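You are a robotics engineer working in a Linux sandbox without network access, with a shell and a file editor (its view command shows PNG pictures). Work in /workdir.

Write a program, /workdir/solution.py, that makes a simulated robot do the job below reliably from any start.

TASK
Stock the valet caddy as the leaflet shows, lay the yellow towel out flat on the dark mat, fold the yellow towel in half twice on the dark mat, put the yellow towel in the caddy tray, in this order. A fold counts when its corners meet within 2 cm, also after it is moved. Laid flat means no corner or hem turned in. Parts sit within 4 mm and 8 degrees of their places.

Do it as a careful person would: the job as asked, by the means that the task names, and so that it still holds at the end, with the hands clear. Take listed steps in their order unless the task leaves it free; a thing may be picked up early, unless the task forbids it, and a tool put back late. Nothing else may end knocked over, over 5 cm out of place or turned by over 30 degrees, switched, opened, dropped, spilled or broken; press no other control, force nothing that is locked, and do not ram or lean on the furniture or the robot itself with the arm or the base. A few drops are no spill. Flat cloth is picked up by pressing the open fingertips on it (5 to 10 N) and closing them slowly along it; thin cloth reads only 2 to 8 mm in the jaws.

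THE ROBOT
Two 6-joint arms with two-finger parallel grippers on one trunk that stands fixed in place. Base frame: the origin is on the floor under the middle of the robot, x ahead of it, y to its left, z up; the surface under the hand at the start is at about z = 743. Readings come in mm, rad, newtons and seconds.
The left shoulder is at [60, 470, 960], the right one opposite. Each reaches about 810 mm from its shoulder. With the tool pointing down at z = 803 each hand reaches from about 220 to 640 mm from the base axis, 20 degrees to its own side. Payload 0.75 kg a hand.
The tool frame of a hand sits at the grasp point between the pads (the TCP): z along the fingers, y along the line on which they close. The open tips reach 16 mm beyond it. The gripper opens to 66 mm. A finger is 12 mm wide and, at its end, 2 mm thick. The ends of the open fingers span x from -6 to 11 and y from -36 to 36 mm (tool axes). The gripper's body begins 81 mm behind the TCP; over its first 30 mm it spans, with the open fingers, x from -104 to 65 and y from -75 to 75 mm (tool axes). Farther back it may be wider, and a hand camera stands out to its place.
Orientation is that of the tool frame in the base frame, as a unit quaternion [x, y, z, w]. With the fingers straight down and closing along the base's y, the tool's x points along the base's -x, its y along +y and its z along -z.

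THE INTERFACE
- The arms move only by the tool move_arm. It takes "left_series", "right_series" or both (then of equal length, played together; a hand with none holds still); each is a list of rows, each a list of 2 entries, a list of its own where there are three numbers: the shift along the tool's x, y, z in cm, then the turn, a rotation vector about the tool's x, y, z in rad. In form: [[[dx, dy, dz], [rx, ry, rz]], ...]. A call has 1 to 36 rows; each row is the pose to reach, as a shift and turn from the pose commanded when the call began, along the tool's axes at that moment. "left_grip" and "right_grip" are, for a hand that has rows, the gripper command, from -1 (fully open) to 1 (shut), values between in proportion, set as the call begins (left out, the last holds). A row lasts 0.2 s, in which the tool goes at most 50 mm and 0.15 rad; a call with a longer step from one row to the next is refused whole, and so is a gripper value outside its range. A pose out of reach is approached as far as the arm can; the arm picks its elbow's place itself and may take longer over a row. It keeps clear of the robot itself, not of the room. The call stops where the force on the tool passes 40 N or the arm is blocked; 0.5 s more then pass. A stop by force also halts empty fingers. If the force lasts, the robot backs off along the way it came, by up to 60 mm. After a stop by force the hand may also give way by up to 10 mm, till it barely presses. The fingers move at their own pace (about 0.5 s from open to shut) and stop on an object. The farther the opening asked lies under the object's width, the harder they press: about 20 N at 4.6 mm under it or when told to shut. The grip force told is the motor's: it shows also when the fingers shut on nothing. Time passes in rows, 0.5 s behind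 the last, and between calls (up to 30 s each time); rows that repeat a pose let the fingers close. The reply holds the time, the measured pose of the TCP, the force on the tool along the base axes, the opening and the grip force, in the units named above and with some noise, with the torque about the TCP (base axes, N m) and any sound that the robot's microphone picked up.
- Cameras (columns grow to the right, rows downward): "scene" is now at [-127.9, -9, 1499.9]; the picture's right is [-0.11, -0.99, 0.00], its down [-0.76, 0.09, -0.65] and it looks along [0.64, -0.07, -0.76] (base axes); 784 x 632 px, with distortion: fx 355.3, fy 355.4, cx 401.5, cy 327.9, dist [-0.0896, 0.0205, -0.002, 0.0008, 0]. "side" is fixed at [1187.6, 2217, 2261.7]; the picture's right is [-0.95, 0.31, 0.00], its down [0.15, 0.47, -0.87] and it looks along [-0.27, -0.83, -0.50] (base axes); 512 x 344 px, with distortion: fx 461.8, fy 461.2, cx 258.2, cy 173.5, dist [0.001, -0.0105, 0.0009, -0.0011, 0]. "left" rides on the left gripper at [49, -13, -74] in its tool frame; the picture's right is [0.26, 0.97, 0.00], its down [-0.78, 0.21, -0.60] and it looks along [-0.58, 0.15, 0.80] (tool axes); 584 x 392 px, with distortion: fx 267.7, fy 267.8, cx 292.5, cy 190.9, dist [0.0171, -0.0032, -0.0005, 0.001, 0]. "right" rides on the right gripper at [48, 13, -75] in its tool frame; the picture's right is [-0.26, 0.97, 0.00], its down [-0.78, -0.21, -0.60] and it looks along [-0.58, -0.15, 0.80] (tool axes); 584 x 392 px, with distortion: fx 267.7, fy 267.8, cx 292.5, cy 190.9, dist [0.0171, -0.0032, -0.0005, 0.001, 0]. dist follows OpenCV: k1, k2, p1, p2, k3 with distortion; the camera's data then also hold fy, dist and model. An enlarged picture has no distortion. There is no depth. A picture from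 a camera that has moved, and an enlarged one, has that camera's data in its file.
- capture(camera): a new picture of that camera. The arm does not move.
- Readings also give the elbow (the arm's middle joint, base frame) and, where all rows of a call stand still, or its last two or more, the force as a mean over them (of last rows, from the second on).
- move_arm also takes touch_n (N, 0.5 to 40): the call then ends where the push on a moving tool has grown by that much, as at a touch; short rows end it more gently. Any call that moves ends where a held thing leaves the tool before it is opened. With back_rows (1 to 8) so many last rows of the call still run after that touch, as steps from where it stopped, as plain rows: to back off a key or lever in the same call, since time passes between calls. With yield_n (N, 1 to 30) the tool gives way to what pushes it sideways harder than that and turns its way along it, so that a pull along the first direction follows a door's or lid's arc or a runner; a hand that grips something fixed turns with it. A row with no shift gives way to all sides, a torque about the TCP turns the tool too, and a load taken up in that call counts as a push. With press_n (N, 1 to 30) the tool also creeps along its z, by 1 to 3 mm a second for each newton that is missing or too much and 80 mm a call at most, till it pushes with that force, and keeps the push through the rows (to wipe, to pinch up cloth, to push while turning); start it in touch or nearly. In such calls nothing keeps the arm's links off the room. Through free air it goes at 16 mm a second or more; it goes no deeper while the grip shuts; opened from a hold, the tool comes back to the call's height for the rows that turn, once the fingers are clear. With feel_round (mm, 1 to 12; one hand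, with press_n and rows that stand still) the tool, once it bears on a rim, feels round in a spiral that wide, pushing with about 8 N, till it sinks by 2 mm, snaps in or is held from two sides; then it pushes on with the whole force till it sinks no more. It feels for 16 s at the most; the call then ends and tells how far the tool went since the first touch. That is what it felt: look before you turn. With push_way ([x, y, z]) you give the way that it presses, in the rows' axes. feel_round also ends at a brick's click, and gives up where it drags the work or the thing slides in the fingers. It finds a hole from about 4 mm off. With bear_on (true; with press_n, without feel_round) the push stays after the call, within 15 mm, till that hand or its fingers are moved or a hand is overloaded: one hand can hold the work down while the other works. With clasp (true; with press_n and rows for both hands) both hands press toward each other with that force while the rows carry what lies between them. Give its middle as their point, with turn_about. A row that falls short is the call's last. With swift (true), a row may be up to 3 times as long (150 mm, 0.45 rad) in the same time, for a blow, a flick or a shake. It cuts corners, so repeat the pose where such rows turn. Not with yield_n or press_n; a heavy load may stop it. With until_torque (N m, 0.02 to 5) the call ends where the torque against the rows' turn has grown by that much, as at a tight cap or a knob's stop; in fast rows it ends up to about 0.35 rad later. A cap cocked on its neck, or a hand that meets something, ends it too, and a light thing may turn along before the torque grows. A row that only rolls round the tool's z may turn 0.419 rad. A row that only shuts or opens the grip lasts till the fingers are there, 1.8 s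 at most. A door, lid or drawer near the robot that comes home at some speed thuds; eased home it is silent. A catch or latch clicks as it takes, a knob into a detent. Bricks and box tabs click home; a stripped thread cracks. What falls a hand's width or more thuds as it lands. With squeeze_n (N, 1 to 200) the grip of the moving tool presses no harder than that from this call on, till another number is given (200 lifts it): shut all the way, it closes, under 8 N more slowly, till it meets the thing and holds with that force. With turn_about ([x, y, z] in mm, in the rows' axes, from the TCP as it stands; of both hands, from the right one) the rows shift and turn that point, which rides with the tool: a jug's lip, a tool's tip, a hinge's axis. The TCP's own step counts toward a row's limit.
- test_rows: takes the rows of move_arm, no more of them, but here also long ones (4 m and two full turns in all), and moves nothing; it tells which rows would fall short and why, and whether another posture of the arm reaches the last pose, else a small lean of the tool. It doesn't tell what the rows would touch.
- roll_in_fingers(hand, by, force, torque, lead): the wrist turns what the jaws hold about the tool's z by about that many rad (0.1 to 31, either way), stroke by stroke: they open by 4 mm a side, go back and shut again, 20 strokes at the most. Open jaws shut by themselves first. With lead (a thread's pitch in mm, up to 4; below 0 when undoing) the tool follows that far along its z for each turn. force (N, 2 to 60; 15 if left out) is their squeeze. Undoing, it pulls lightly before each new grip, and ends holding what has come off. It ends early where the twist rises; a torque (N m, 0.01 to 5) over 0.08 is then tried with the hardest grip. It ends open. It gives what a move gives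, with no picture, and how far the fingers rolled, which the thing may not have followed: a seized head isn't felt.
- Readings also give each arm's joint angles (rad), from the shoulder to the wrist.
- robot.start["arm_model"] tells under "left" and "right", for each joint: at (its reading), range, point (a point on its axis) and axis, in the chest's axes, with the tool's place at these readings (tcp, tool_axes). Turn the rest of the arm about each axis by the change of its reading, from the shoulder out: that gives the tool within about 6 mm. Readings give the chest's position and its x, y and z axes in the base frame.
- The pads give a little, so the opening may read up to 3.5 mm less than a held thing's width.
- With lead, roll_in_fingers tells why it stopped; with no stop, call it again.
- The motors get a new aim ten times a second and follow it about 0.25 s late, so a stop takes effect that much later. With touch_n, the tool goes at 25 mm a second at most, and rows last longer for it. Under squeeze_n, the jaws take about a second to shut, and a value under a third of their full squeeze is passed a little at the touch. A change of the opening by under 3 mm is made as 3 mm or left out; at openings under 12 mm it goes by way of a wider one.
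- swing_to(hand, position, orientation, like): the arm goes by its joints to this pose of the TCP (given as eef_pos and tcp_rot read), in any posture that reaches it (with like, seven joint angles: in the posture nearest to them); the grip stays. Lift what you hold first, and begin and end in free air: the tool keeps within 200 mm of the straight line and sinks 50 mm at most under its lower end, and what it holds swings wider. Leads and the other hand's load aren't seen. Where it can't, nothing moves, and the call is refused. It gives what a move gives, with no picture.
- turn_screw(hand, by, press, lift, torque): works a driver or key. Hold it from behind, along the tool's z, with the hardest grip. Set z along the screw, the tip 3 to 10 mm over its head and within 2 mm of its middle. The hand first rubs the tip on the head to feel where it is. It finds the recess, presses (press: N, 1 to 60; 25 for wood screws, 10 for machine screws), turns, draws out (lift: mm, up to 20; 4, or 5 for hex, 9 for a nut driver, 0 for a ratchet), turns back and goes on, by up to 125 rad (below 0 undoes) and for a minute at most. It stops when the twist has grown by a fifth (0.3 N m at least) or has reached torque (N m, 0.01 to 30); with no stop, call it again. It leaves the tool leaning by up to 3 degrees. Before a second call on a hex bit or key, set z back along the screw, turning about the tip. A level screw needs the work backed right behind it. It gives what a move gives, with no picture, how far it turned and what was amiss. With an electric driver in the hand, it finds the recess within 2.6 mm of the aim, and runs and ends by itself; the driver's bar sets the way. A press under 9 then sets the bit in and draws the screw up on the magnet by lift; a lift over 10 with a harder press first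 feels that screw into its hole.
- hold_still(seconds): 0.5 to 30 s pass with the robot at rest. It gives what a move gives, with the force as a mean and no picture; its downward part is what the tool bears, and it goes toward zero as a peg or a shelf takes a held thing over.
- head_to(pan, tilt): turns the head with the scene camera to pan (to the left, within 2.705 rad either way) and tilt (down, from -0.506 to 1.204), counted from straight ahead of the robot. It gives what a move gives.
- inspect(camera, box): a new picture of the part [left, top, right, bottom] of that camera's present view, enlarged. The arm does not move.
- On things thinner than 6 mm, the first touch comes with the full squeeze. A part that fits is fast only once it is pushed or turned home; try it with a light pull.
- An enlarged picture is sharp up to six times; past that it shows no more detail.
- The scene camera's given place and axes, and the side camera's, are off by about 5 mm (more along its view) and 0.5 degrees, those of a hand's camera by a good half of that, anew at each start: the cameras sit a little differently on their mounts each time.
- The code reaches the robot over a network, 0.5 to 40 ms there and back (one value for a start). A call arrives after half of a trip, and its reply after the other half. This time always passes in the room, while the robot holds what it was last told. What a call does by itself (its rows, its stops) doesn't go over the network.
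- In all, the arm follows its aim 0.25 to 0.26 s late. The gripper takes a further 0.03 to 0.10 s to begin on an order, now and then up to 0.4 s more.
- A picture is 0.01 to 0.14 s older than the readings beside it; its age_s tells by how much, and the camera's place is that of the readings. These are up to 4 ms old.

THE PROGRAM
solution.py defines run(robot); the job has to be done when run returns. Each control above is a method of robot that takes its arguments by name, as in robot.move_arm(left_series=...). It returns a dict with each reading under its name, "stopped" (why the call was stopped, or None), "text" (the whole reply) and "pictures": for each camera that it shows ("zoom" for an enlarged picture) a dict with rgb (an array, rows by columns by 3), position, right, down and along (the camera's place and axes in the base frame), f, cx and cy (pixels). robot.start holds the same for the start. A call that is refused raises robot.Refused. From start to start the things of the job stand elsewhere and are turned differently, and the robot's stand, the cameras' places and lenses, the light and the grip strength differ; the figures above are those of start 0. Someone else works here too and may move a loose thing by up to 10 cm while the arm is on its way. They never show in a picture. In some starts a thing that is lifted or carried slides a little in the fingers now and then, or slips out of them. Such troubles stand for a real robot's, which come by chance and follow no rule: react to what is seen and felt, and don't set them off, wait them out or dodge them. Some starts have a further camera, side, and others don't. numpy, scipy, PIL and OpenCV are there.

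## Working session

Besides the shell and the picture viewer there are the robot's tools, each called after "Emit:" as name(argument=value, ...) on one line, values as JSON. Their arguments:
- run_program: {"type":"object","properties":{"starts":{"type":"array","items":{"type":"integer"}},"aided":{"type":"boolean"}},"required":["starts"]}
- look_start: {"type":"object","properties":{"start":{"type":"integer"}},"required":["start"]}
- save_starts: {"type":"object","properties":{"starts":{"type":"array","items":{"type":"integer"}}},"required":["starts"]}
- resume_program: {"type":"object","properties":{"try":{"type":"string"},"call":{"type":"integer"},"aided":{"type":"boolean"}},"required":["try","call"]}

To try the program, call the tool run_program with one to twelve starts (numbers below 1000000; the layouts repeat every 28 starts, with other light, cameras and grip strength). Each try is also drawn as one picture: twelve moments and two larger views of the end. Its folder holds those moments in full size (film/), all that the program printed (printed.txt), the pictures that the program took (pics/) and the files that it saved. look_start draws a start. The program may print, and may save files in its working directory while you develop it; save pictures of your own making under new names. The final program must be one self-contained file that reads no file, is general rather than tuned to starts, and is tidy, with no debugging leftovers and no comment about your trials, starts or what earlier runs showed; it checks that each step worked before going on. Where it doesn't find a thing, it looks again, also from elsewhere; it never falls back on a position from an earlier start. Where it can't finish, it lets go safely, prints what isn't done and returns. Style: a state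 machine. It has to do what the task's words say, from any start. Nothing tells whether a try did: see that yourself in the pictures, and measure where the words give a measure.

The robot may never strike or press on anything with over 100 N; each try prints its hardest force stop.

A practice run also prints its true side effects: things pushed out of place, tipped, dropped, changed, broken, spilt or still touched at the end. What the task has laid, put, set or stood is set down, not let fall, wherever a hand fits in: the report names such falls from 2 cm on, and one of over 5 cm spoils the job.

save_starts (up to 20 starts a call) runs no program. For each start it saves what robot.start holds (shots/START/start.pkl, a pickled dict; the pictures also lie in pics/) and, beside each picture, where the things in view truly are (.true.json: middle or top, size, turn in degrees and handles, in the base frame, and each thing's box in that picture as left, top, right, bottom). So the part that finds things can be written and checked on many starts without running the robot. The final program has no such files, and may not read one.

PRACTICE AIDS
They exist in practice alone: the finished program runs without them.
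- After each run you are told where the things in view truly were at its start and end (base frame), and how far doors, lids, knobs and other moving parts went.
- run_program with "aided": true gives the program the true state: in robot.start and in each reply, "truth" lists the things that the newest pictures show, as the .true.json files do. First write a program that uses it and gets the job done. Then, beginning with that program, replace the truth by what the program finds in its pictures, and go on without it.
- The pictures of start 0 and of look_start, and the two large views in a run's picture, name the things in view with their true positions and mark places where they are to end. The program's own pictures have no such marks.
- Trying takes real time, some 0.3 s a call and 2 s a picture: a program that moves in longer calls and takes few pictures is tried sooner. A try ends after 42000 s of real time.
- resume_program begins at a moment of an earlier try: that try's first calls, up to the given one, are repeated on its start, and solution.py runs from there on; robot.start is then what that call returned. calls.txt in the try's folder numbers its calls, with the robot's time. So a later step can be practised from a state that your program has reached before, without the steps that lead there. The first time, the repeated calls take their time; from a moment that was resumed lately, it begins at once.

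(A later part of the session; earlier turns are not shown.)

```bash
cd /workdir; cat src/00_head.py src/10_geometry.py src/20_arm.py
```

```text
"""Stocks the valet caddy, then spreads, folds and stows the yellow towel."""
import copy
import itertools
import math
import re
from collections import Counter
from contextlib import suppress
from dataclasses import dataclass, field, replace
from enum import Enum, auto

import cv2
import numpy as np
from scipy import ndimage
from scipy.optimize import least_squares, linear_sum_assignment
from scipy.spatial.transform import Rotation

# Lengths are in mm and angles in rad, in the robot's base frame unless noted.
UP = np.array([0.0, 0.0, 1.0])
MAT_Z = 743.0
BENCH_Z = 740.0
MAT_HALF = np.array([200.0, 210.0])
WORK_AREA = np.array([[-235.0, -480.0], [200.0, 548.0]])    # the bench, from the mat's middle
DECK_X, DECK_Z = 170.0, 835.0       # front edge and top of the robot's own deck
TIP = 16.0                          # the fingertips reach this far beyond the TCP
FULL_OPENING = 66.0
TRAVEL_Z = 1010.0                   # a held bottle clears the standing ones


class Trouble(Exception):
    """A step did not work out; the state machine decides what to do about it."""


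# ---------------------------------------------------------------- geometry

def turned(vector):
    """The rotation matrix of a rotation vector."""
    return cv2.Rodrigues(np.asarray(vector, float))[0]


def turn_of(matrix):
    """The rotation vector of a rotation matrix."""
    return Rotation.from_matrix(matrix).as_rotvec()


def length(vector):
    return np.linalg.norm(vector, axis=-1)


def unit(vector):
    vector = np.asarray(vector, float)
    return vector / (length(vector)[..., None] + 1e-9)


def wrap(angle):
    return (angle + math.pi) % (2 * math.pi) - math.pi


def bearing(vector):
    return math.atan2(vector[1], vector[0])


def heading(angle):
    return np.stack([np.cos(angle), np.sin(angle)], -1)


def across(vector):
    """A plane vector turned a quarter turn to the left."""
    vector = np.asarray(vector, float)
    return np.stack([-vector[..., 1], vector[..., 0]], -1)


def at(xy, z):
    """Plane points raised to the height z."""
    xy = np.asarray(xy, float)[..., :2]
    return np.concatenate([xy, np.broadcast_to(z, xy.shape[:-1])[..., None]], -1)


@dataclass
class Frame:
    """A position and heading on the bench."""
    origin: np.ndarray
    yaw: float

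    def world(self, local):
        local = np.asarray(local, float)
        x = heading(self.yaw)
        return self.origin + local[..., :1] * x + local[..., 1:2] * across(x)

    def local(self, world):
        x = heading(self.yaw)
        offset = np.asarray(world, float)[..., :2] - self.origin
        return np.stack([offset @ x, offset @ across(x)], -1)


@dataclass
class Place:
    """A tool pose: the TCP, the heading the hand camera looks in when the fingers point
    down, and the lean of the fingers from the vertical (direction times angle)."""
    point: np.ndarray
    yaw: float
    lean: np.ndarray = field(default_factory=lambda: np.zeros(2))

    @property
    def axes(self):
        tilt = turned([self.lean[1], -self.lean[0], 0.0])
        return tilt @ turned(self.yaw * UP) @ np.diag([-1.0, 1.0, -1.0])

    @property
    def tip(self):
        return self.point + TIP * self.axes[:, 2]

    def world(self, local):
        return self.point + np.asarray(local, float) @ self.axes.T

    def local(self, world):
        return (np.asarray(world, float) - self.point) @ self.axes

    def shifted(self, shift):
        return replace(self, point=self.point + shift)

    def at_height(self, z):
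        return replace(self, point=at(self.point, z))

    def with_tip(self, tip):
        return self.shifted(tip - self.tip)

    def toward(self, other, share):
        return Place(self.point + share * (other.point - self.point),
                     self.yaw + share * (other.yaw - self.yaw),
                     self.lean + share * (other.lean - self.lean))


class View:
    """A picture with the place and lens of the camera that took it."""

    def __init__(self, picture):
        self.rgb = np.ascontiguousarray(picture["rgb"])
        self.origin = np.array(picture["position"], float)
        u, _, v = np.linalg.svd(np.array([picture["right"], picture["down"], picture["along"]]))
        self.axes = (u @ v).T
        self.lens = np.array([[picture["f"], 0, picture["cx"]],
                              [0, picture.get("fy", picture["f"]), picture["cy"]], [0, 0, 1.0]])
        self.distortion = np.array(picture.get("dist", np.zeros(5)), float)
        self.size = np.array(self.rgb.shape[1::-1])
        self.free = np.ones(self.rgb.shape[:2], bool)       # not hidden by the fingers

    def project(self, points):
        local = (np.asarray(points, float) - self.origin) @ self.axes
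        depth = np.maximum(local[..., 2], 1e-3)
        x, y = local[..., 0] / depth, local[..., 1] / depth
        square = np.minimum(x * x + y * y, 4.0)
        k1, k2, p1, p2, k3 = self.distortion
        gain = 1 + square * (k1 + square * (k2 + square * k3))
        x, y = np.clip(x, -9, 9), np.clip(y, -9, 9)
        u = x * gain + 2 * p1 * x * y + p2 * (square + 2 * x * x)
        v = y * gain + 2 * p2 * x * y + p1 * (square + 2 * y * y)
        return np.stack([u, v], -1) * self.lens.diagonal()[:2] + self.lens[:2, 2]

    def sight(self, pixels):
        """The directions of pixels in the camera's own axes."""
        pixels = np.asarray(pixels, float)
        flat = cv2.undistortPoints(pixels.reshape(-1, 1, 2), self.lens, self.distortion)
        return at(flat.reshape(pixels.shape), 1.0)

    def on_level(self, pixels, z):
        rays = self.sight(pixels) @ self.axes.T
        return self.origin + rays * ((z - self.origin[2]) / np.minimum(rays[..., 2:], -1e-3))

    def sample(self, image, points, outside=0.0):
        return pick(image, self.project(points), outside)

    def behind(self, bodies):
        """A copy in which convex bodies, each given by points, hide a part of the picture."""
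        hidden = np.zeros(self.free.shape, np.uint8)
        for points in bodies:
            pixels = self.project(points).clip(-5000, 5000).round().astype(np.int32)
            cv2.fillConvexPoly(hidden, cv2.convexHull(pixels), 1)
        view = copy.copy(self)
        view.free = self.free & ~grown(hidden, 0.02 * self.lens[0, 0])
        return view

    def sees(self, points):
        return self.sample(self.free.astype(np.float32), points) > 0.99


def pick(image, pixels, outside=0.0):
    """The values of an image at fractional pixels."""
    image = np.asarray(image, np.float32)
    flat = np.asarray(pixels, np.float32).reshape(-1, 2)
    count = len(flat)
    grid = np.resize(flat, (count // 1024 + 1, 1024, 2)) if count else np.zeros((1, 1, 2), np.float32)
    values = cv2.remap(image, grid, None, cv2.INTER_LINEAR, borderValue=(outside,) * 4)
    return values.reshape(-1, *image.shape[2:])[:count].reshape(pixels.shape[:-1] + image.shape[2:])


def blurred(image, sigma):
    return cv2.GaussianBlur(np.asarray(image, np.float32), (0, 0), sigma)


def disc(radius):
    return cv2.getStructuringElement(cv2.MORPH_ELLIPSE, (2 * int(radius) + 1,) * 2)


def grown(mask, radius):
    return cv2.dilate(mask.astype(np.uint8), disc(radius)) > 0


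def shrunk(mask, radius):
    return cv2.erode(mask.astype(np.uint8), disc(radius)) > 0


# ---------------------------------------------------------------- the arms

class Arm:
    """One arm's kinematics, with its calibrated joint offsets and its joints' friction."""

    JOINTS = [0, 1, 3, 4, 5, 6]
    LAG_RISING = np.array([3.0, 10.0, 8.0, 3.0, 2.0, 4.0]) / 1000
    LAG_FALLING = np.array([-3.0, -25.0, -6.0, -3.0, -9.0, -4.0]) / 1000
    LOWEST = np.array([-2.0, -1.2, 0.55, -1.5, 0.2, -2.9])
    HIGHEST = np.array([2.0, 1.05, 2.7, 1.5, 2.1, 2.9])

    def __init__(self, name, start):
        model, chest = start["arm_model"][name], np.array(start["chest position"])
        self.name = name
        self.side = 1.0 if name == "left" else -1.0
        self.home = np.array(model["at"])[self.JOINTS]
        self.home_axes = unit(np.array(model["axis"])[self.JOINTS])
        self.home_points = np.array(model["point"])[self.JOINTS] + chest
        self.home_tcp = np.array(model["tcp"]) + chest
        self.home_tool = Rotation.from_matrix(np.array(model["tool_axes"]).T).as_matrix()
        self.shoulder = self.home_points[1]
        self.offsets = np.zeros(6)      # true joint angles less the readings
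        self.mount = np.zeros(6)        # the camera's shift and turn on its mount
        self.lag = np.zeros(6)          # commanded joint angles less the readings
        self.gains = np.ones(3)         # the camera's white balance
        self.load = None                # the part that the fingers hold
        self.obstacles = []             # the parts that stand by while it handles the towel
        self.read(start)
        self.eye_point = self.eye(View(start["pictures"][name]))[0]

    def read(self, reply):
        rough = np.array(reply[self.name + "_joint angles"])[self.JOINTS]
        self.told_point = np.array(reply[self.name + "_eef_pos"])
        self.told_axes = Rotation.from_quat(reply[self.name + "_tcp_rot"]).as_matrix()
        self.joints = self.refine(self.told_point, self.told_axes, rough)[0]
        self.width = reply[self.name + "_width"]
        self.force = np.array(reply[self.name + "_contact_force"])

    def forward(self, joints):
        """The TCP, the tool's axes and the Jacobian at these joint angles."""
        turn, shift = np.eye(3), np.zeros(3)
        axes, points = [], []
        for axis, point, angle in zip(self.home_axes, self.home_points, joints - self.home):
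            axes.append(turn @ axis)
            points.append(turn @ point + shift)
            turn = turn @ turned(axis * angle)
            shift = points[-1] - turn @ point
        tcp = turn @ self.home_tcp + shift
        jacobian = np.hstack([np.cross(axes, tcp - np.array(points)), axes]).T
        return tcp, turn @ self.home_tool, jacobian

    def refine(self, point, axes, joints):
        for _ in range(20):
            tcp, tool, jacobian = self.forward(joints)
            error = np.r_[point - tcp, turn_of(axes @ tool.T)]
            if length(error[:3]) < 0.05 and length(error[3:]) < 2e-4:
                return joints, True
            step = np.linalg.lstsq(jacobian, error, rcond=None)[0]
            joints = joints + step * min(1.0, 0.5 / np.abs(step).max())
        return joints, False

    def azimuth(self, point):
        return bearing(point[:2] - self.shoulder[:2])

    def solve(self, place, slack=0.0):
        """The joint readings that truly put the tool at a place; None if it is out of reach."""
        axes = place.axes
        wrist = place.point - length(self.home_tcp - self.home_points[4]) * axes[:, 2]
        if length(wrist - self.shoulder) > length(np.diff(self.home_points[[1, 2, 4]], axis=0)).sum():
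            return None
        azimuth = self.azimuth(wrist)
        seed = np.array([-self.side * azimuth, 0.3, 1.3, 0.0, 1.2, self.side * (place.yaw - azimuth)])
        joints, found = self.refine(place.point, axes, seed)
        joints = joints - self.offsets
        within = np.all(joints > self.LOWEST - slack) and np.all(joints < self.HIGHEST + slack)
        return joints if found and within else None

    def reaches(self, *places):
        return all(self.solve(place) is not None for place in places)

    @property
    def place(self):
        """Where the tool truly is."""
        tcp, axes, _ = self.forward(self.joints + self.offsets)
        lean = unit(axes[:2, 2]) * math.acos(np.clip(-axes[2, 2], -1, 1))
        upright = turned([-lean[1], lean[0], 0.0]) @ axes
        near = self.side * (self.joints[5] + self.joints[3] - self.joints[0])
        return Place(tcp, near + wrap(bearing(-upright[:, 0]) - near), lean)

    def lag_after(self, lag, step):
        """The friction's lag once the joints have been asked to turn by a step."""
        share = np.clip(np.abs(step) / 0.003, 0, 1)
        falling = self.LAG_FALLING.copy()
        falling[1] *= length(self.told_point[:2] - self.shoulder[:2]) / 330
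        return lag + share * (np.where(step > 0, self.LAG_RISING, falling) - lag)

    def camera(self, joints, eye, offsets, mount):
        """The true origin and axes of the hand camera; eye is its told place on the tool."""
        tcp, axes, _ = self.forward(joints + offsets)
        return tcp + axes @ (eye[0] + mount[:3]), axes @ turned(mount[3:]) @ eye[1]

    def eye(self, view):
        return self.told_axes.T @ (view.origin - self.told_point), self.told_axes.T @ view.axes

    def finger_outlines(self):
        """For each finger, points in the tool's axes whose hull encloses it."""
        half = self.width / 2
        shape = np.array([[x, y, z] for z, xs, ys in FINGER_SECTIONS for x in xs for y in ys])
        return [(shape + [0, half, 0]) * [1, side, 1] for side in (1, -1)]

    def leaning(self, point, yaw=None, most=0.7, spare=12.0):
        """The most upright place, leaning away from the shoulder, that reaches a point."""
        way = unit(point[:2] - self.shoulder[:2])
        for angle in np.arange(0.0, most + 0.01, 0.05):
            place = Place(np.array(point, float), bearing(way) if yaw is None else yaw, way * angle)
            if self.reaches(place.shifted(at(way * spare, spare))):
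                return place
        raise Trouble(f"the {self.name} hand does not reach {np.round(point)}")

    def aimed(self, target, distance, yaw, lean):
        """The place from which the camera sees a target just beyond the open fingertips."""
        axes = Place(target, yaw, lean).axes
        return Place(target - axes @ (self.eye_point + distance * SIGHT_LINE), yaw, lean)

    def viewpoints(self, target, distance, lowest):
        """Places from which to look down on a target, the best first and each from another side."""
        azimuth, found = self.azimuth(target), []
        for roll in (0.0, 0.8, -0.8, 1.6, -1.6, 2.4, -2.4):
            for outward in np.arange(0.0, 0.9, 0.1):
                lean = outward * heading(azimuth) - 0.3 * heading(azimuth + roll)
                place = self.aimed(target, distance, azimuth + roll, lean)
                if place.point[2] > lowest and self.reaches(place, self.aimed(target, distance, azimuth + roll, 0.9 * lean)):
                    found.append((outward + 0.05 * abs(place.yaw - self.place.yaw), place))
                    break
        return [place for _, place in sorted(found, key=lambda pair: pair[0])]

    def within_reach(self, place):
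        """A place in free air, leaning further out or in if that is needed to reach it."""
        way = unit(place.point[:2] - self.shoulder[:2])
        for angle in sorted(0.05 * np.arange(-10, 29), key=lambda angle: abs(angle - 0.01)):
            leant = replace(place, lean=place.lean + way * angle)
            if self.reaches(leant, leant.shifted(at(way * 8, 0.0))):
                return leant
        raise Trouble(f"the {self.name} hand does not reach {np.round(place.point)}")


FELL_SHORT = "a hand fell short"
SIGHT_LINE = np.array([-0.32, 0.0, 0.947])      # in the tool's axes
# A finger's cross sections in the tool's axes: z, its extent in x, and in y beyond the pad.
FINGER_SECTIONS = [(17.0, (-5.0, 7.0), (0.0, 3.0)),
                   (-14.0, (-8.0, 15.0), (0.0, 14.0)),
                   (-36.0, (-11.0, 17.0), (0.0, 38.0)),
                   (-70.0, (-16.0, 15.0), (0.0, 36.0))]
# The gripper's body as boxes in the tool's axes: its rail, its motor, its stalk and the camera.
BODY = np.array([[[-25.0, -75.0, -111.0], [42.0, 75.0, -81.0]],
                 [[-28.0, -40.0, -170.0], [28.0, 40.0, -111.0]],
                 [[-104.0, -25.0, -150.0], [-28.0, 25.0, -95.0]],
                 [[35.0, -25.0, -90.0], [65.0, 25.0, -62.0]]])
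BODY_POINTS = np.array([point for box in BODY for point in itertools.product(*np.linspace(*box, 6).T)])


def hands_apart(first, second):
    """The gap between the bodies of two hands at their places."""
    points = np.vstack([a.local(b.world(BODY_POINTS)) for a, b in ((first, second), (second, first))])[:, None]
    return float(length(np.maximum(BODY[:, 0] - points, points - BODY[:, 1]).clip(0)).min())


class Rig:
    """The robot's controls in terms of true places."""

    def __init__(self, robot):
        self.robot = robot
        self.left, self.right = self.arms = [Arm(name, robot.start) for name in ("left", "right")]

    def other(self, arm):
        return self.right if arm is self.left else self.left

    def _read(self, reply):
        for arm in self.arms:
            arm.read(reply)
        return reply

    def wait(self, seconds):
        self._read(self.robot.hold_still(seconds=seconds))

    @staticmethod
    def _steps(paths, speed):
        """The paths cut into rows, with the same number of rows for each arm."""
        steps = {arm: [] for arm in paths}
        starts = {arm: arm.place for arm in paths}
        for goals in zip(*paths.values()):
            goals = dict(zip(paths, goals))
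            count = max(max(length(goal.point - starts[arm].point),
                            330 * length(turn_of(goal.axes @ starts[arm].axes.T)),
                            330 * abs(goal.yaw - starts[arm].yaw))
                        for arm, goal in goals.items()) / (0.2 * speed)
            count = max(1, math.ceil(count))
            for arm, goal in goals.items():
                steps[arm] += [starts[arm].toward(goal, (i + 1) / count) for i in range(count)]
            starts = goals
        return steps

    def _keep_apart(self, ways):
        now = {arm: arm.place for arm in self.arms}
        least = min(5.0, hands_apart(*now.values()) - 2)
        for places in zip(*ways.values()):
            if hands_apart(*{**now, **dict(zip(ways, places))}.values()) < least:
                raise Trouble("the hands would meet")

    def move(self, paths, speed=200.0, opening=None, pause=0, **options):
        """Takes each arm through its places (mm a second); returns why it stopped, or None."""
        paths = {arm: path if isinstance(path, list) else [path] for arm, path in paths.items()}
        plans, ways = {}, self._steps(paths, speed)
        self._keep_apart(ways)
        for arm, steps in ways.items():
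            plans[arm] = [arm.solve(step, slack=0.1) for step in steps + steps[-1:] * pause]
            if any(joints is None for joints in plans[arm]):
                raise Trouble(f"a way is out of the {arm.name} hand's reach")
        first, count = 0, len(next(iter(plans.values())))
        while first < count:
            call = dict(options)
            lags = {}
            for arm, plan in plans.items():
                call[arm.name + "_series"], lags[arm] = self._rows(arm, plan[first:first + 36])
            stopped = self._call(call, plans, opening)
            for arm, lag in lags.items():
                arm.lag = lag * (0.0 if stopped else 1.0)
            brushed = re.search(r"row (\d+).*left the tool", stopped or "")
            if stopped and (not brushed or any(arm.load for arm in plans)):
                return stopped
            first += max(1, int(brushed[1]) - 1) if brushed else 36     # cloth that slides off is no hindrance
        short = any(length(arm.place.point - path[-1].point) > 25 for arm, path in paths.items())
        return FELL_SHORT if short else None

    @staticmethod
    def _rows(arm, plan):
        """Rows that lead the joints by their friction's lag, and the lag at their end."""
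        origin, axes, _ = arm.forward(arm.joints + arm.lag)
        rows, lag, last = [], arm.lag, arm.joints
        shift, turn = np.zeros(3), np.eye(3)
        for joints in plan:
            lag, last = arm.lag_after(lag, joints - last), joints
            tcp, tool, _ = arm.forward(joints + lag)
            step, swing = axes.T @ (tcp - origin) - shift, turn_of(turn.T @ axes.T @ tool)
            share = 1 / max(1.0, length(step) / 49, length(swing) / 0.147)
            shift, turn = shift + share * step, turn @ turned(share * swing)
            rows.append([(shift / 10).tolist(), turn_of(turn).tolist()])
        return rows, lag

    def _call(self, call, arms, opening):
        if opening is not None:
            for arm in arms:
                call[arm.name + "_grip"] = float(np.clip(1 - 2 * opening / FULL_OPENING, -1, 1))
        try:
            return self._read(self.robot.move_arm(**call))["stopped"]
        except self.robot.Refused as refusal:
            raise Trouble(f"a move was refused: {refusal}") from None

    def allows(self, arm, place):
        """Whether the robot lets a hand go straight to a place, which may be near its own deck."""
        origin, axes, _ = arm.forward(arm.joints + arm.lag)
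        joints = arm.solve(place, slack=0.1)
        if joints is None:
            return False
        tcp, tool, _ = arm.forward(joints)
        row = [(axes.T @ (tcp - origin) / 10).tolist(), turn_of(axes.T @ tool).tolist()]
        return "fall short" not in self.robot.test_rows(**{arm.name + "_series": [row]})["text"]

    def stay(self, arms, rows=1, opening=None, **options):
        """Rows that stand still, to work the fingers or to press."""
        call = {arm.name + "_series": [[[0, 0, 0], [0, 0, 0]]] * rows for arm in arms}
        return self._call({**call, **options}, arms, opening)

    def press(self, shifts, force, rows, opening=None, **options):
        """Presses hands down while each slides by its shift in all but the last two rows."""
        call, shares = {"press_n": force}, np.minimum(np.arange(1, rows + 1) / (rows - 2), 1.0)
        for arm, shift in shifts.items():
            step = at(shift, 0.0) @ arm.told_axes
            call[arm.name + "_series"] = [[(share * step / 10).tolist(), [0, 0, 0]] for share in shares]
        call["push_way"] = unit(sum(-UP @ arm.told_axes for arm in shifts)).tolist()
        return self._call({**call, **options}, list(shifts), opening)

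    def go(self, paths, **options):
        """A move that has to reach its end."""
        stopped = self.move(paths, **options)
        if stopped == FELL_SHORT:       # as after pressing, which leaves the command deep under the hand
            stopped = self.move({arm: path[-1] if isinstance(path, list) else path for arm, path in paths.items()}, **options)
        if stopped:
            raise Trouble(f"a move ended early: {stopped}")

    def settle(self, arm, goal, spot=np.zeros(3), within=1.0, tries=3):
        """Corrects sideways until a spot that rides with the tool stands where the goal has it."""
        for _ in range(tries):
            here = arm.place
            miss = (goal.world(spot) - here.world(spot))[:2]
            trace('  settle', miss, here.point[2] - goal.point[2], length(here.lean - goal.lean) * 1000)  # dev
            if length(miss) < within:
                return
            self.go({arm: here.shifted(at(0.8 * miss, -0.7))}, pause=3)

    def travel(self, arm, goal, height=TRAVEL_Z, **options):
        """Goes up, over and down to a place."""
        here = arm.place
        path = [goal]
        if goal.point[2] < height - 5:
            path.insert(0, arm.within_reach(goal.at_height(height)))
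        if here.point[2] < height - 15:
            path.insert(0, arm.within_reach(here.at_height(height)))
        self.go({arm: path}, **options)

    def step_clear(self, arm):
        """Takes a hand a step away from the other, in the best way that is free."""
        there = self.other(arm).place
        steps = [arm.place.shifted(at(90 * way, 25.0)) for way in heading(arm.side * np.linspace(0, math.pi, 7))]
        for step in sorted(steps, key=lambda step: -hands_apart(step, there)):
            with suppress(Trouble):
                if clearance(arm.within_reach(step), arm.width, arm.obstacles) > 5:
                    return self.go({arm: arm.within_reach(step)})

    def rest(self, arm):
        """Draws a hand back to its own side, out of the other's way."""
        goal = Place(at(arm.shoulder[:2] + [270.0, 0.0], TRAVEL_Z + 40), 0.0)
        if hands_apart(arm.place.at_height(self.other(arm).place.point[2]), self.other(arm).place) < 60:
            self.step_clear(arm)
        if length(arm.place.point - goal.point) > 60:
            self.travel(arm, goal)

    def _true_view(self, arm, picture):
        view = View(picture)
        view.rgb = cv2.transform(view.rgb, np.diag(arm.gains))
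        view.joints, view.eye = arm.joints, arm.eye(view)
        view.origin, view.axes = arm.camera(arm.joints, view.eye, arm.offsets, arm.mount)
        return view.behind([arm.place.world(outline) for outline in arm.finger_outlines()])

    def look(self, arm):
        return self._true_view(arm, self.robot.capture(camera=arm.name)["pictures"][arm.name])

    def enlarge(self, arm, view, points, margin=0.0):
        """An enlarged picture of the part of a present view that holds the points."""
        pixels = view.project(points).reshape(-1, 2)
        low = np.clip(pixels.min(0) - margin, 0, view.size - 12)
        high = np.clip(pixels.max(0) + margin, low + 10, view.size - 1)
        reply = self.robot.inspect(camera=arm.name, box=[int(v) for v in (*low, *high)])
        return self._true_view(arm, reply["pictures"]["zoom"])
```

```bash
cd /workdir; cat src/60_towel.py exp/full.py dev/hooks.py dev/dry2.py
```

```text
# ---------------------------------------------------------------- seeing the towel

SIDE = 314.0
FRINGE = 3.0        # the towel's outline shows this far beyond its hems
WHOLE, HALF = SIDE + 2 * FRINGE, SIDE / 2 + 2 * FRINGE
CLOTH_Z = MAT_Z + 1.5
FAR_LEFT, NEAR_LEFT, NEAR_RIGHT, FAR_RIGHT = range(4)
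NEAR_HEM, FAR_HEM = (NEAR_LEFT, NEAR_RIGHT), (FAR_LEFT, FAR_RIGHT)


@dataclass
class Corner:
    """A point of the towel's outline, the ways of its two edges, how far these run straight,
    and how little it looks like a single square corner lying flat."""
    point: np.ndarray
    ways: np.ndarray
    runs: np.ndarray
    flaw: float

    @property
    def inward(self):
        return unit(self.ways.sum(0))


def fit_line(points):
    """A point on the line through some points, and its way from the first to the last."""
    middle = points.mean(0)
    way = np.linalg.svd(points - middle, full_matrices=False)[2][0]
    return middle, way * np.sign(way @ (points[-1] - points[0]))


def crossing(first, second):
    (a, u), (b, v) = first, second
    return a + u * ((b - a) @ across(v)) / (u @ across(v) + 1e-9)


class Outline:
    """The towel from above, pieced together from views, on a grid of 1 mm around a point."""

    def __init__(self, views, around, reach=420):
        self.views = views
        self.low = np.round(around[:2]) - reach
        grid = at(plan_grid(self.low, self.low + 2 * reach, 1.0), CLOTH_Z)
        total, weights = np.zeros(grid.shape[:2] + (2,)), np.zeros(grid.shape[:2])
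        for view in views:
            rays = grid - view.origin
            steep = -unit(rays)[..., 2]
            weight = view.sees(grid) * (steep > 0.6) * (400 * steep / length(rays)) ** 6
            layers = np.dstack([likeness(view.rgb, "yellow"), view.rgb[..., 0] / towel_red(view)])
            total += weight[..., None] * view.sample(layers, grid)
            weights += weight
        yellow, self.shade = np.moveaxis(total / (weights[..., None] + 1e-9), -1, 0)
        self.seen = weights > 0
        labels, count = ndimage.label(grown(shrunk(blurred(yellow, 1.0) > 0.5, 2), 4))
        sizes = np.bincount(labels.ravel(), minlength=2)[1:]
        self.mask = ndimage.binary_fill_holes((labels == sizes.argmax() + 1) & (blurred(yellow, 1.0) > 0.5))
        self.area = float(self.mask.sum())
        self.border = np.zeros((0, 2))
        if self.area > 4000:
            contours = cv2.findContours(self.mask.astype(np.uint8), cv2.RETR_EXTERNAL, cv2.CHAIN_APPROX_NONE)[0]
            points = ndimage.gaussian_filter1d(max(contours, key=len)[:, 0, ::-1].astype(float), 1.5, axis=0, mode="wrap")
            run = np.r_[0, np.cumsum(length(np.diff(points, axis=0)))]
            self.border = self.low + np.stack([np.interp(np.arange(run[-1]), run, c) for c in points.T], -1)

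    def value(self, image, points):
        return pick(image, (np.asarray(points)[..., :2] - self.low)[..., ::-1])

    @property
    def middle(self):
        return self.low + np.argwhere(self.mask).mean(0)

    def box(self):
        """The least rectangle around the outline: its frame, turned least, and its size."""
        middle, size, degrees = cv2.minAreaRect(self.border.astype(np.float32))
        quarters = round(degrees / 90)
        return Frame(np.array(middle), math.radians(degrees - 90 * quarters)), np.roll(size, quarters)

    def quad(self):
        """Where the lines of its four edges meet: far left, near left, near right, far right."""
        frame, size = self.box()
        local, lines = frame.local(self.border) / (size / 2), []
        for axis, sign in ((0, 1), (1, 1), (0, -1), (1, -1)):
            edge = (sign * local[:, axis] > 0.6) & (np.abs(local[:, 1 - axis]) < 0.6)
            if edge.sum() < 20:
                raise Trouble("the towel has no four edges")
            lines.append(fit_line(self.border[edge][np.argsort(local[edge, 1 - axis])]))
        return np.array([crossing(lines[i], lines[(i + 1) % 4]) for i in range(4)])

    def sides(self):
        """The lengths of its left, near, right and far edge."""
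        corners = self.quad()
        return length(np.roll(corners, -1, 0) - corners)

    def raggedness(self, numbers=(0, 1, 2, 3), within=math.inf):
        """How far the outline and the lines of its four edges part at the most, within some
        distance of some of its corners."""
        corners = self.quad()
        ideal = np.linspace(corners, np.roll(corners, 1, 0), 160).reshape(-1, 2)
        gaps = length(ideal[:, None] - self.border)
        near = length(np.vstack([ideal, self.border])[:, None] - corners[list(numbers)]).min(1) < within
        return float(np.r_[gaps.min(1), gaps.min(0)][near].max())

    def flaw(self, first, second):
        """How far the edge between two of its corners is from a whole, straight hem."""
        quad = self.quad()
        return self.raggedness((first, second), SIDE / 2) + abs(length(quad[second] - quad[first]) - WHOLE) / 2

    def hem(self, first, second):
        """Two of its corners, measured each by itself, and the way from the edge between them inward."""
        quad = self.quad()
        along = unit(quad[second] - quad[first])
        inward = across(along) * np.sign((quad.mean(0) - quad[first]) @ across(along))
        corners = [self.corner_near(quad[first], [inward, along]), self.corner_near(quad[second], [inward, -along])]
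        if any(corner is None for corner in corners):
            raise Trouble("a corner of the towel is not to be seen")
        return corners, inward

    def measures(self, sides, under, over, ragged):
        """Whether it is four-sided, with its sides so little under and over some lengths."""
        try:
            excess = self.sides() - sides
        except Trouble:
            return False
        trace('measures', self.quad().mean(0), self.box()[0].yaw, excess, 'rag', self.raggedness(), 'area', self.area / SIDE ** 2)  # dev
        return excess.min() > -under and excess.max() < over and self.raggedness() < ragged

    def cut_off(self):
        """The points of the border beyond which nothing was seen."""
        return self.border[self.value(grown(~self.seen, 6), self.border) > 0.5]

    def edge_points(self):
        """The points of the border at which the towel was seen to end."""
        return self.border[self.value(grown(~self.seen, 4), self.border) < 0.5]

    def corner_near(self, guess, ways):
        """The corner near a guess from which two edges run along these ways; None if it is not seen."""
        ways = np.array(ways)
        local = (self.edge_points() - guess) @ ways.T
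        local = local[length(local) < 100]
        if len(local) < 30:
            return None
        offsets = local - local[local.sum(1).argmin()]
        edges = [(along > 8) & (along < 45) & (out < along) for out, along in (offsets.T, offsets.T[::-1])]
        if min(edge.sum() for edge in edges) < 6:
            return None
        return guess + [np.median(local[edge, axis]) for axis, edge in enumerate(edges)] @ ways

    def corners(self):
        """The outline's points, the most like a flat corner first."""
        border = self.border
        before, after = (unit(np.roll(border, k, 0) - border) for k in (22, -22))
        sharp = (before * after).sum(1) - 2 * (self.value(self.mask, border + 8 * unit(before + after)) < 0.5)
        peaks = np.nonzero((sharp == ndimage.maximum_filter1d(sharp, 41, mode="wrap")) & (sharp > -0.7))[0]
        creases = length(np.dstack(np.gradient(blurred(self.shade, 1.5)))) * shrunk(self.mask, 6)
        found = []
        for peak in peaks:
            arms = [border[(peak + sign * np.arange(5, int(SIDE) + 20)) % len(border)] for sign in (1, -1)]
            lines = [fit_line(arm[:35]) for arm in arms]
            ways = np.array([way for _, way in lines])
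            point = crossing(*lines)
            blunt = length(point - border[peak])
            if blunt > 25:
                point = border[peak]
            sector = point + np.linspace(0, 45, 23)[:, None, None] * unit(np.linspace(*ways, 15))
            crease = np.percentile(self.value(creases, sector), 95)
            unseen = self.value(grown(~self.seen, 6), sector).max()
            parts = [abs(ways[0] @ ways[1]) / 0.25, max(blunt - 2.5, 0) / 3, crease / 0.012, 9 * unseen]
            found.append(Corner(point, ways, np.array([straight_run(point, arm) for arm in arms]), float(length(parts))))
            found[-1].parts = parts  # dev
        return sorted(found, key=lambda corner: corner.flaw)

    def hems(self):
        """Each edge that runs a whole side's length from corner to corner: its flaw, its corners
        from left to right as seen from outside, and the way from it inward."""
        for first, second in itertools.permutations(self.corners(), 2):
            along = unit(second.point - first.point)
            inward, short = across(along), abs(length(second.point - first.point) - WHOLE)
            if short < 50 and min(first.inward @ unit(inward + along), second.inward @ unit(inward - along)) > 0.85:
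                bulge = length(np.linspace(first.point, second.point, 60)[:, None] - self.border).min(1).max()
                yield first.flaw + second.flaw + (short + bulge) / 8, (first.point, second.point), inward

    def is_flat(self):
        """Whether the whole towel shows, with no corner or hem turned in."""
        return (self.measures(WHOLE, 13, 10, 12.5) and self.area > 0.995 * SIDE ** 2
                and sum(flaw < 6 for flaw, _, _ in self.hems()) == 4)


def straight_run(start, points):
    """How far a row of points keeps to a straight line from its start."""
    for count in range(len(points), 10, -5):
        offsets = points[:count] - start
        if np.abs(offsets @ across(unit(offsets[-1]))).max() < 2 + 0.03 * count:
            return float(length(offsets[-1]))
    return 0.0


def towel_red(view):
    """The red of the towel where it is well lit."""
    reds = view.rgb[..., 0][likeness(view.rgb, "yellow") > 0.5]
    return float(np.percentile(reds, 70)) if len(reds) > 50 else 200.0


def glance(rig, arm, target):
    """The towel's outline near a point, as one hand sees it from two sides."""
    views = []
    places = arm.viewpoints(at(target, CLOTH_Z), 330, HOVER_Z + 20)
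    for place in [place for place in places if hands_apart(place, rig.other(arm).place) > 40][:2]:
        rig.travel(arm, place, height=HOVER_Z + 40, opening=FULL_OPENING, pause=2)
        views.append(rig.look(arm))
    keep('scan', views, around=target)  # dev
    outline = Outline(views, target)
    if len(outline.border) == 0:
        raise Trouble("the towel is not where it was laid")
    return outline


def peer(rig, arm, corner, outward, slant):
    """An enlarged view of a corner from outside, in which the edges of its layers show."""
    target, azimuth = at(corner - 20 * outward, CLOTH_Z), arm.azimuth(corner)
    for roll, lean in itertools.product((0.0, 0.6, -0.6, 1.2, -1.2), slant - np.array([0.0, 0.15, 0.3, 0.45])):
        yaw = azimuth + wrap(bearing(-outward) + roll - azimuth)
        place = arm.aimed(target, 240, yaw, -lean * outward - 0.33 * heading(yaw))
        if arm.reaches(place) and clearance(place, FULL_OPENING, arm.obstacles) > 15:
            rig.travel(arm, place, height=HOVER_Z, opening=FULL_OPENING, pause=2)
            return rig.enlarge(arm, rig.look(arm), at(target[:2] + 60 * heading(np.arange(6)), CLOTH_Z))
    raise Trouble("a corner of the towel is not to be seen")


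def scan(rig, arms, around, distance=430.0):
    """Looks down on the towel near a point till its whole outline has been seen."""
    views, target, used = [], np.array(around[:2], float), Counter()
    for _ in range(6):
        arm = min(arms, key=lambda arm: length(target - arm.shoulder[:2]))
        places = arm.viewpoints(at(target, CLOTH_Z), distance, HOVER_Z + 40)
        if not places:
            break
        if rig.other(arm) in arms:
            rig.rest(rig.other(arm))
        key = tuple(np.round(target / 80))
        rig.travel(arm, places[used[key] % len(places)], height=HOVER_Z + 40, opening=FULL_OPENING, pause=2)
        used[key] += 1
        views.append(rig.look(arm))
        outline = Outline(views, around)
        gaps = outline.cut_off()
        if len(gaps) == 0:
            keep('scan', views, around=around)  # dev
            return outline
        farthest = gaps[length(gaps - outline.middle).argmax()]
        target = gaps[length(gaps - farthest) < 120].mean(0)
    keep('scan', views, around=around)  # dev
    raise Trouble("the towel is not to be seen whole")


LAY={0: (0, [484, -532], 0.47), 1: (0, [439, -522], 0.7), 2: (0, [498, -536], -0.02), 3: (0, [388, -419], -1.68), 4: (0, [420, -564], -0.82), 5: (0, [531, -583], -0.54), 6: (0, [467, -399], -1.2), 7: (0, [491, -479], -1.45), 8: (0, [418, -484], 0.28), 9: (0, [474, -373], -0.98), 10: (0, [502, -479], -2.95), 11: (0, [420, -424], 0.03), 12: (0, [402, -473], -0.68), 13: (0, [350, -482], 0.1), 14: (0, [414, -460], -1.27), 15: (0, [440, -464], 1.19), 16: (0, [397, -395], 0.12), 17: (0, [453, -480], -1.75), 18: (0, [405, -509], 0.28), 19: (0, [394, -407], 1.54), 20: (0, [442, -457], -1.68), 21: (0, [417, -451], -1.52), 22: (0, [368, -381], 1.68), 23: (0, [476, -385], 0.35), 24: (0, [471, -518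], -1.26), 25: (0, [513, -365], -0.21), 26: (0, [473, -358], 2.88), 27: (0, [501, -549], 0.45)}
ORDER=[0, 1, 3, 4, 6, 9, 10, 13, 16, 19, 22, 24]
def VARIANT(job): return {v: i for i, v in enumerate(ORDER)}[LAYOUT(job)] + getattr(job, 'cycle', 0)
def LAYOUT(job): return min(ORDER, key=lambda n: length(job.caddy.origin - LAY[n][1]) + 100 * abs(wrap(job.caddy.yaw - LAY[n][2])))
BUDGET = 4300
def layers(job, tag):
    d = job.before[:, :2] - job.before[:, :2].mean(0)
    return towel(tag)[[int((d @ w).argmax()) for w in ([1,-1],[1,1],[-1,1],[-1,-1])]]
def match(job):
    rig = job.rig; L = layers(job, 'x'); style = VARIANT(job) // 3 % 2
    for b, t, s in ((0, 1, 1), (3, 2, -1)):
        d = (L[b] - L[t])[:2]
        if not 6 < abs(d[1]) < 40: continue
        p = L[t, :2] - [40 * s, 35]
        if style: d = d * [0, 1]; p = p - [0, 75 * (d[1] < 0)]
        arm = min(rig.arms, key=lambda a: length(p - a.shoulder[:2])); rig.rest(rig.other(arm))
        trace('VARIANT match', style, s, d); drag(rig, arm, p, d, MAT_Z + 2 * LAYER); L = layers(job, 'matched')
    job.seek_towel()
def tidy(job):
    rig = job.rig; L = layers(job, 'x')
    for tag in ('pulled1', 'pulled2'):
        d = (L[0] - L[3])[:2]; m = L[:, :2].mean(0)
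        if not 8 < length(d) < 45: return
        trace('VARIANT tidy', d); drag(rig, rig.right, L[3, :2] + 45 * unit(job.towel.middle - m), unit(d) * min(length(d), 12), TRAY_Z + 4 * LAYER); L = layers(job, tag)
def examine(job,arm,tag,feel=True):
    rig=job.rig; c=np.array(refresh_truth()['yellow towel']['own_corners'])
    try:
        if tag=='strip':
            q=job.towel.quad(); rig.rest(rig.right)
            for n in (0,1):
                outs=[unit(q[n]-q[n-s]) for s in (1,3)]; way=unit(LEFTWARD+(.3 if n==0 else -.5)*AHEAD)
                with suppress(Trouble):
                    v=peer(rig,arm,q[n],way,.55); refresh_truth(); keep('peer',v,p=q[n],outward=way,outs=outs,slant=.55,stage=tag)
            return
        if fold_dist(c).max()>70: return
        q=job.towel.quad(); n=length(q-c[:,:2].mean(0)).argmin(); outs=[unit(q[n]-q[n-s]) for s in (1,3)]; out=unit(sum(outs))
        rig.rest(rig.other(arm))
        for way,slant in ((out,0.),(out,.6),(unit(3*outs[0]+outs[1]),.7),(unit(outs[0]+3*outs[1]),.7))[:4 if feel else 1]:
            with suppress(Trouble):
                v=peer(rig,arm,q[n],way,slant); refresh_truth(); keep('peer',v,p=q[n],outward=way,outs=outs,slant=slant,stage=tag)
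    except Trouble as t: trace('no examine',t)
def run_job(job, state):
    job.cycle = 0
    while True:
        try:
            if state is State.DONE: job.cycle += 1; state = State.FIND_TOWEL
            if _time.time() - Dev.cur.t0 > BUDGET - {State.DRAW_OUT:900,State.SPREAD:1100,State.FOLD_ONCE:100,State.FOLD_AGAIN:400}.get(state,0) and state.value < State.STOW.value: return
            trace('==', state.name)
            if job.caddy: save_job(job)
            if state is State.DRAW_OUT:
                ph, op = ((90, 44.), (90, 34.), (45, 38.))[VARIANT(job) % 3]; globals().update(PINCH_WAY=heading(math.radians(ph)), PINCH_OPENING=op); trace('VARIANT pinch', ph, op)
            was, state = state, getattr(job, state.name.lower())()
            if was is State.OPEN_OUT:
                job.find_towel(); o = job.towel
                state = State.FOLD_ONCE if abs(o.box()[0].yaw) < .3 and o.measures(WHOLE, 35, 15, 35) else State.DRAW_OUT
                job.cycle += state is State.DRAW_OUT
        except Exception as trouble:
            trace('TROUBLE' if isinstance(trouble, Trouble) else 'CRASH', trouble if isinstance(trouble, Trouble) else _tb.format_exc()[-700:].replace('\n', ' '))
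            job.failures[state] += 1
            if sum(job.failures.values()) > 12: return
            try: job.let_go()
            except Trouble as t: trace('TROUBLE letting go', t); job.rig.stay(job.rig.arms, 3, opening=40.)
            if state.value >= State.FOLD_ONCE.value: job.cycle += 1
            if state.value >= State.FIND_TOWEL.value or job.failures[State.FIND_PARTS] >= 2:
                state = State.FIND_TOWEL; job.feet = {}
            elif state in (State.HAND_OVER, State.SEAT_PART, State.CHECK_STOCK):
                state = State.FIND_CADDY
def main(robot): run_job(Job(robot),State.CALIBRATE)
run=guarded(main)
# ---- development hooks
import pickle as _pickle, time as _time, os as _os, traceback as _tb
class Dev:
    cur=None; first=0
    def __init__(s,robot):
        s._r=robot; s.start=robot.start; s.Refused=robot.Refused; s.n=0; s.t=robot.start.get('time',0); s.t0=_time.time()
        s.f=open('log.txt','w'); s.T={}; s.calls=open('calls.pkl','wb'); Dev.cur=s; s._note('start',{},robot.start); s.k=0; s.pics=[]
        _os.makedirs('dbg',exist_ok=True)
    def _note(s,name,kw,r):
        for t in r.get('truth') or []: s.T[t['name']]=t
        s.t=r.get('time',s.t)
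        _pickle.dump((s.n,name,kw,{k:v for k,v in r.items() if k!='pictures'}),s.calls); s.calls.flush()
    def __getattr__(s,name):
        def call(**kw):
            s.n+=1; r=getattr(s._r,name)(**kw); s._note(name,kw,r)
            extra=[l for l in r['text'].split('\n') if any(w in l for w in ('stopped','reach','sound','heard','left the','slip','thud','click')) and 'as much as was asked' not in l]
            if extra and name!='test_rows': trace('   !',name,' | '.join(extra)[:260])
            return r
        return call
def _fmt(a):
    if isinstance(a,np.ndarray): return str(np.round(a.astype(float),1 if np.abs(a).max(initial=0)>5 else 2).tolist()).replace(' ','')
    if isinstance(a,(float,np.floating)): return '%.2f'%a
    if isinstance(a,(list,tuple)): return '['+','.join(_fmt(x) for x in a)+']'
    return str(a)
def trace(*a):
    s=Dev.cur; print(f'[{s.n+Dev.first} {s.t:.0f}s {_time.time()-s.t0:.0f}r]',*[_fmt(x) for x in a],file=s.f,flush=True)
def keep(tag,obj=None,**kw):
    """saves views (as png + pickle) or other objects"""
    s=Dev.cur; s.k+=1; base=f'dbg/{s.k:03d}_{tag}'
    def pack(o):
        if isinstance(o,View):
            d=dict(o.__dict__); d['rgb']=cv2.imencode('.png',o.rgb)[1]; d['free']=cv2.imencode('.png',o.free.astype(np.uint8))[1]
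            return ('View',{k:v for k,v in d.items() if k in('rgb','free','origin','axes','lens','distortion','size','joints','eye')})
        if isinstance(o,(Frame,Place)): return (type(o).__name__,dict(o.__dict__))
        if isinstance(o,Arm): return o.name
        if isinstance(o,(list,tuple)): return [pack(x) for x in o]
        if isinstance(o,dict): return {pack(k):pack(x) for k,x in o.items()}
        return o
    _pickle.dump(dict(obj=pack(obj),truth=dict(s.T),n=s.n,**pack(kw)),open(base+'.pkl','wb'))
def refresh_truth():
    s=Dev.cur; s.capture(camera='scene'); return s.T
def snap(tag,c,h):
    """scene zoom for my own eyes"""
    s=Dev.cur; v=View(s.start['pictures']['scene']) if 'scene' in s.start['pictures'] else getattr(s,'_sv',None) if '_sv' in s.__dict__ else None
    if v is None: v=s._sv=View(s.capture(camera='scene')['pictures']['scene'])
    P=np.array([[c[0]+a*h[0],c[1]+b*h[1],c[2]+e*h[2]] for a in (-1,1) for b in (-1,1) for e in (-1,1)])
    uv=v.project(P); lo=np.maximum(uv.min(0),0); hi=np.minimum(uv.max(0),[783,631])
    z=View(s.inspect(camera='scene',box=[int(lo[0]),int(lo[1]),int(hi[0]),int(hi[1])])['pictures']['zoom']); keep(tag,z); return z
def guarded(fn):
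    def run(robot):
        d=Dev(robot)
        try: fn(d)
        except Exception: trace('CRASH',_tb.format_exc()[-900:]); print('CRASH',_tb.format_exc()[-200:])
        trace('end')
    return run
def report(part):
    if not Dev.cur.T: return
    T=refresh_truth(); t=T['valet caddy']; F=Frame(np.array(t['centre'][:2]),math.radians(t['yaw']))
    trace('RESULT',part.colour,F.local(T[part.name]['centre']),T[part.name]['centre'][2],T[part.name]['tilt'],t['centre'])
def towel(tag=''):
    T=refresh_truth(); t=T['yellow towel']; c=np.array(t['own_corners'])
    trace('TOWEL',tag,c,'open',t['lies_open'],'top',t['top_z'],{k:v for k,v in t.items() if k not in('name','centre','corners','top_z','own_corners','lies_open','box')})
    return c
def save_job(job,name='job'):
    rig=job.rig
    d=dict(start={k:v for k,v in Dev.cur.start.items() if k!='pictures'},arms=[dict(offsets=a.offsets,mount=a.mount,lag=a.lag,gains=a.gains) for a in rig.arms],
           mat=(job.mat.origin,job.mat.yaw),caddy=(job.caddy.origin,job.caddy.yaw) if job.caddy else None,n=Dev.cur.n,first=Dev.first)
    _pickle.dump(d,open(name+'.pkl','wb')); trace('SAVED',name)
def scene(mat,tag,z=800.,h=(260,330,80)): return snap(tag,at(mat.origin+[0,40],z),h)
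def jaws(rig,arm,tag='jaws'):
    if not Dev.jaws: return
    u,w=(292+(35 if arm.name=='left' else -35)*0,150)
    z=rig._true_view(arm,Dev.cur.inspect(camera=arm.name,box=[u-110,w-100,u+110,w+120])['pictures']['zoom']); keep(tag,z)
Dev.jaws=True
def fold_dist(c):
    d=length(c[:,None]-c[None]); return np.round(d[np.triu_indices(4,1)])
def closeup(rig,arm,p,tag='close',half=45):
    try:
        pl=arm.viewpoints(p,260,HOVER_Z-20)[0]; rig.travel(arm,pl,height=HOVER_Z,opening=FULL_OPENING,pause=2)
    except (Trouble,IndexError) as t: trace('no closeup',t); return
    v=rig.look(arm); P=np.array(p)+half*np.array([[1,1,0],[1,-1,0],[-1,1,0],[-1,-1,0],[0,0,.6]]); keep(tag,rig.enlarge(arm,v,P),p=p)
"""dry2.py [-v] [-f] layouts.. : kinematic dry run of the towel states (-f: from the flat towel on)"""
from mock import *
import lib,traceback
g=vars(lib); nop=lambda *a,**k:None
g.update(towel=lambda *a:np.zeros((4,3)),scene=nop,jaws=nop,snap=nop,closeup=nop,fold_dist=lambda *a:np.zeros(6),refresh_truth=nop,examine=nop,match=nop,tidy=nop,trace=lambda *a:print(*a) if '-v' in sys.argv else None,has_cloth=lambda *a:True)
def rect(c,w,h,a=0.): return Frame(np.array(c,float),a).world(np.array([[1,1],[-1,1],[-1,-1],[1,-1]])*[w/2,h/2])
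_lead=lib.lead
def dry(n):
    var=int(os.environ.get('VAR',2)); g['VARIANT']=lambda j:var; off=np.array(eval(os.environ.get('OFF','0,0')),float)
    ph,op=((90,44.),(90,34.),(45,38.))[var%3]; g.update(PINCH_WAY=heading(math.radians(ph)),PINCH_OPENING=op); ins=14+op*g['PINCH_WAY'][1]
    job=make(n); rig=job.rig; L,R=rig.arms; job.locate_caddy=lambda *a:rig.rest(R)
    te,sk=job.take_end,job.seek_towel
    def take():
        o=te(); q=job.towel.quad(); job.far=(q[0]+q[3])/2-[70,0]
        rig.polys=[rect(job.far-[80,0],160,163)]
        return o
    def seek():
        if rig.state=='FOLD_ONCE': rig.polys=[rect(job.left_at+[0,30]+off/3,320,163)]
        return sk()
    job.take_end,job.seek_towel=take,seek
    st=State.FIND_TOWEL; c=job.mat.world([110,370]); rig.polys=[c+np.array([[-160,0],[-60,-100],[80,-70],[80,70],[-60,100]])]; seq=[]
    spot=job.on_mat_near(SPREAD_SPOT); spot2=spot
    if '-f' in sys.argv: rig.polys=[rect(spot2+off,320,320)]; job.left_at=spot; job.towel=1; job.spreads=2
    try:
        while st is not State.DONE and len(seq)<34:
            rig.state=st.name; rig.taut=314-2*ins+4
            if st is State.DOUBLE: h=L.place.tip[:2]; rig.polys=[h+np.array([[0,0],[-90,-290],[0,-390],[90,-290]])]; rig.taut=330
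            if st is State.TAKE_SECOND: h=L.place.tip[:2]; rig.polys=[h+np.array([[0,0],[-185,-185],[0,-390]])]
            if st is State.OPEN_OUT: rig.polys=[rect(spot+off,320,320)]
            if st is State.SPREAD: rig.polys=[rect(job.free_near(EASY_REACH-[15,0])+off-[5,0],297,320)]
            if st is State.TURN_BACK: rig.polys=[rect(spot+off,320,320)]
            if st is State.CHECK_TRAY: rig.polys=[rect(job.caddy.world(TRAY_MIDDLE),160,160,job.caddy.yaw)]
            seq.append(st.name); st=getattr(job,st.name.lower())()
        print(n,LAYOUTS[n][0],var,'ok',len(seq),spot,round(rig.maxlean,2))
    except Exception as e:
        tb=traceback.extract_tb(sys.exc_info()[2]); print(n,LAYOUTS[n][0],var,seq[-1],repr(e)[:150],[(f.name,f.lineno) for f in tb[1:5]])
    for k,v in rig.worst.items():
        if v[0]<{'floor':12,'hands':6,'deck':5,'parts':15}[k[0]]: print('    ',k,v)
    sys.stdout.flush(); return job
if __name__=='__main__':
    for n in [int(a) for a in sys.argv[1:] if a.isdigit()]: dry(n)
```

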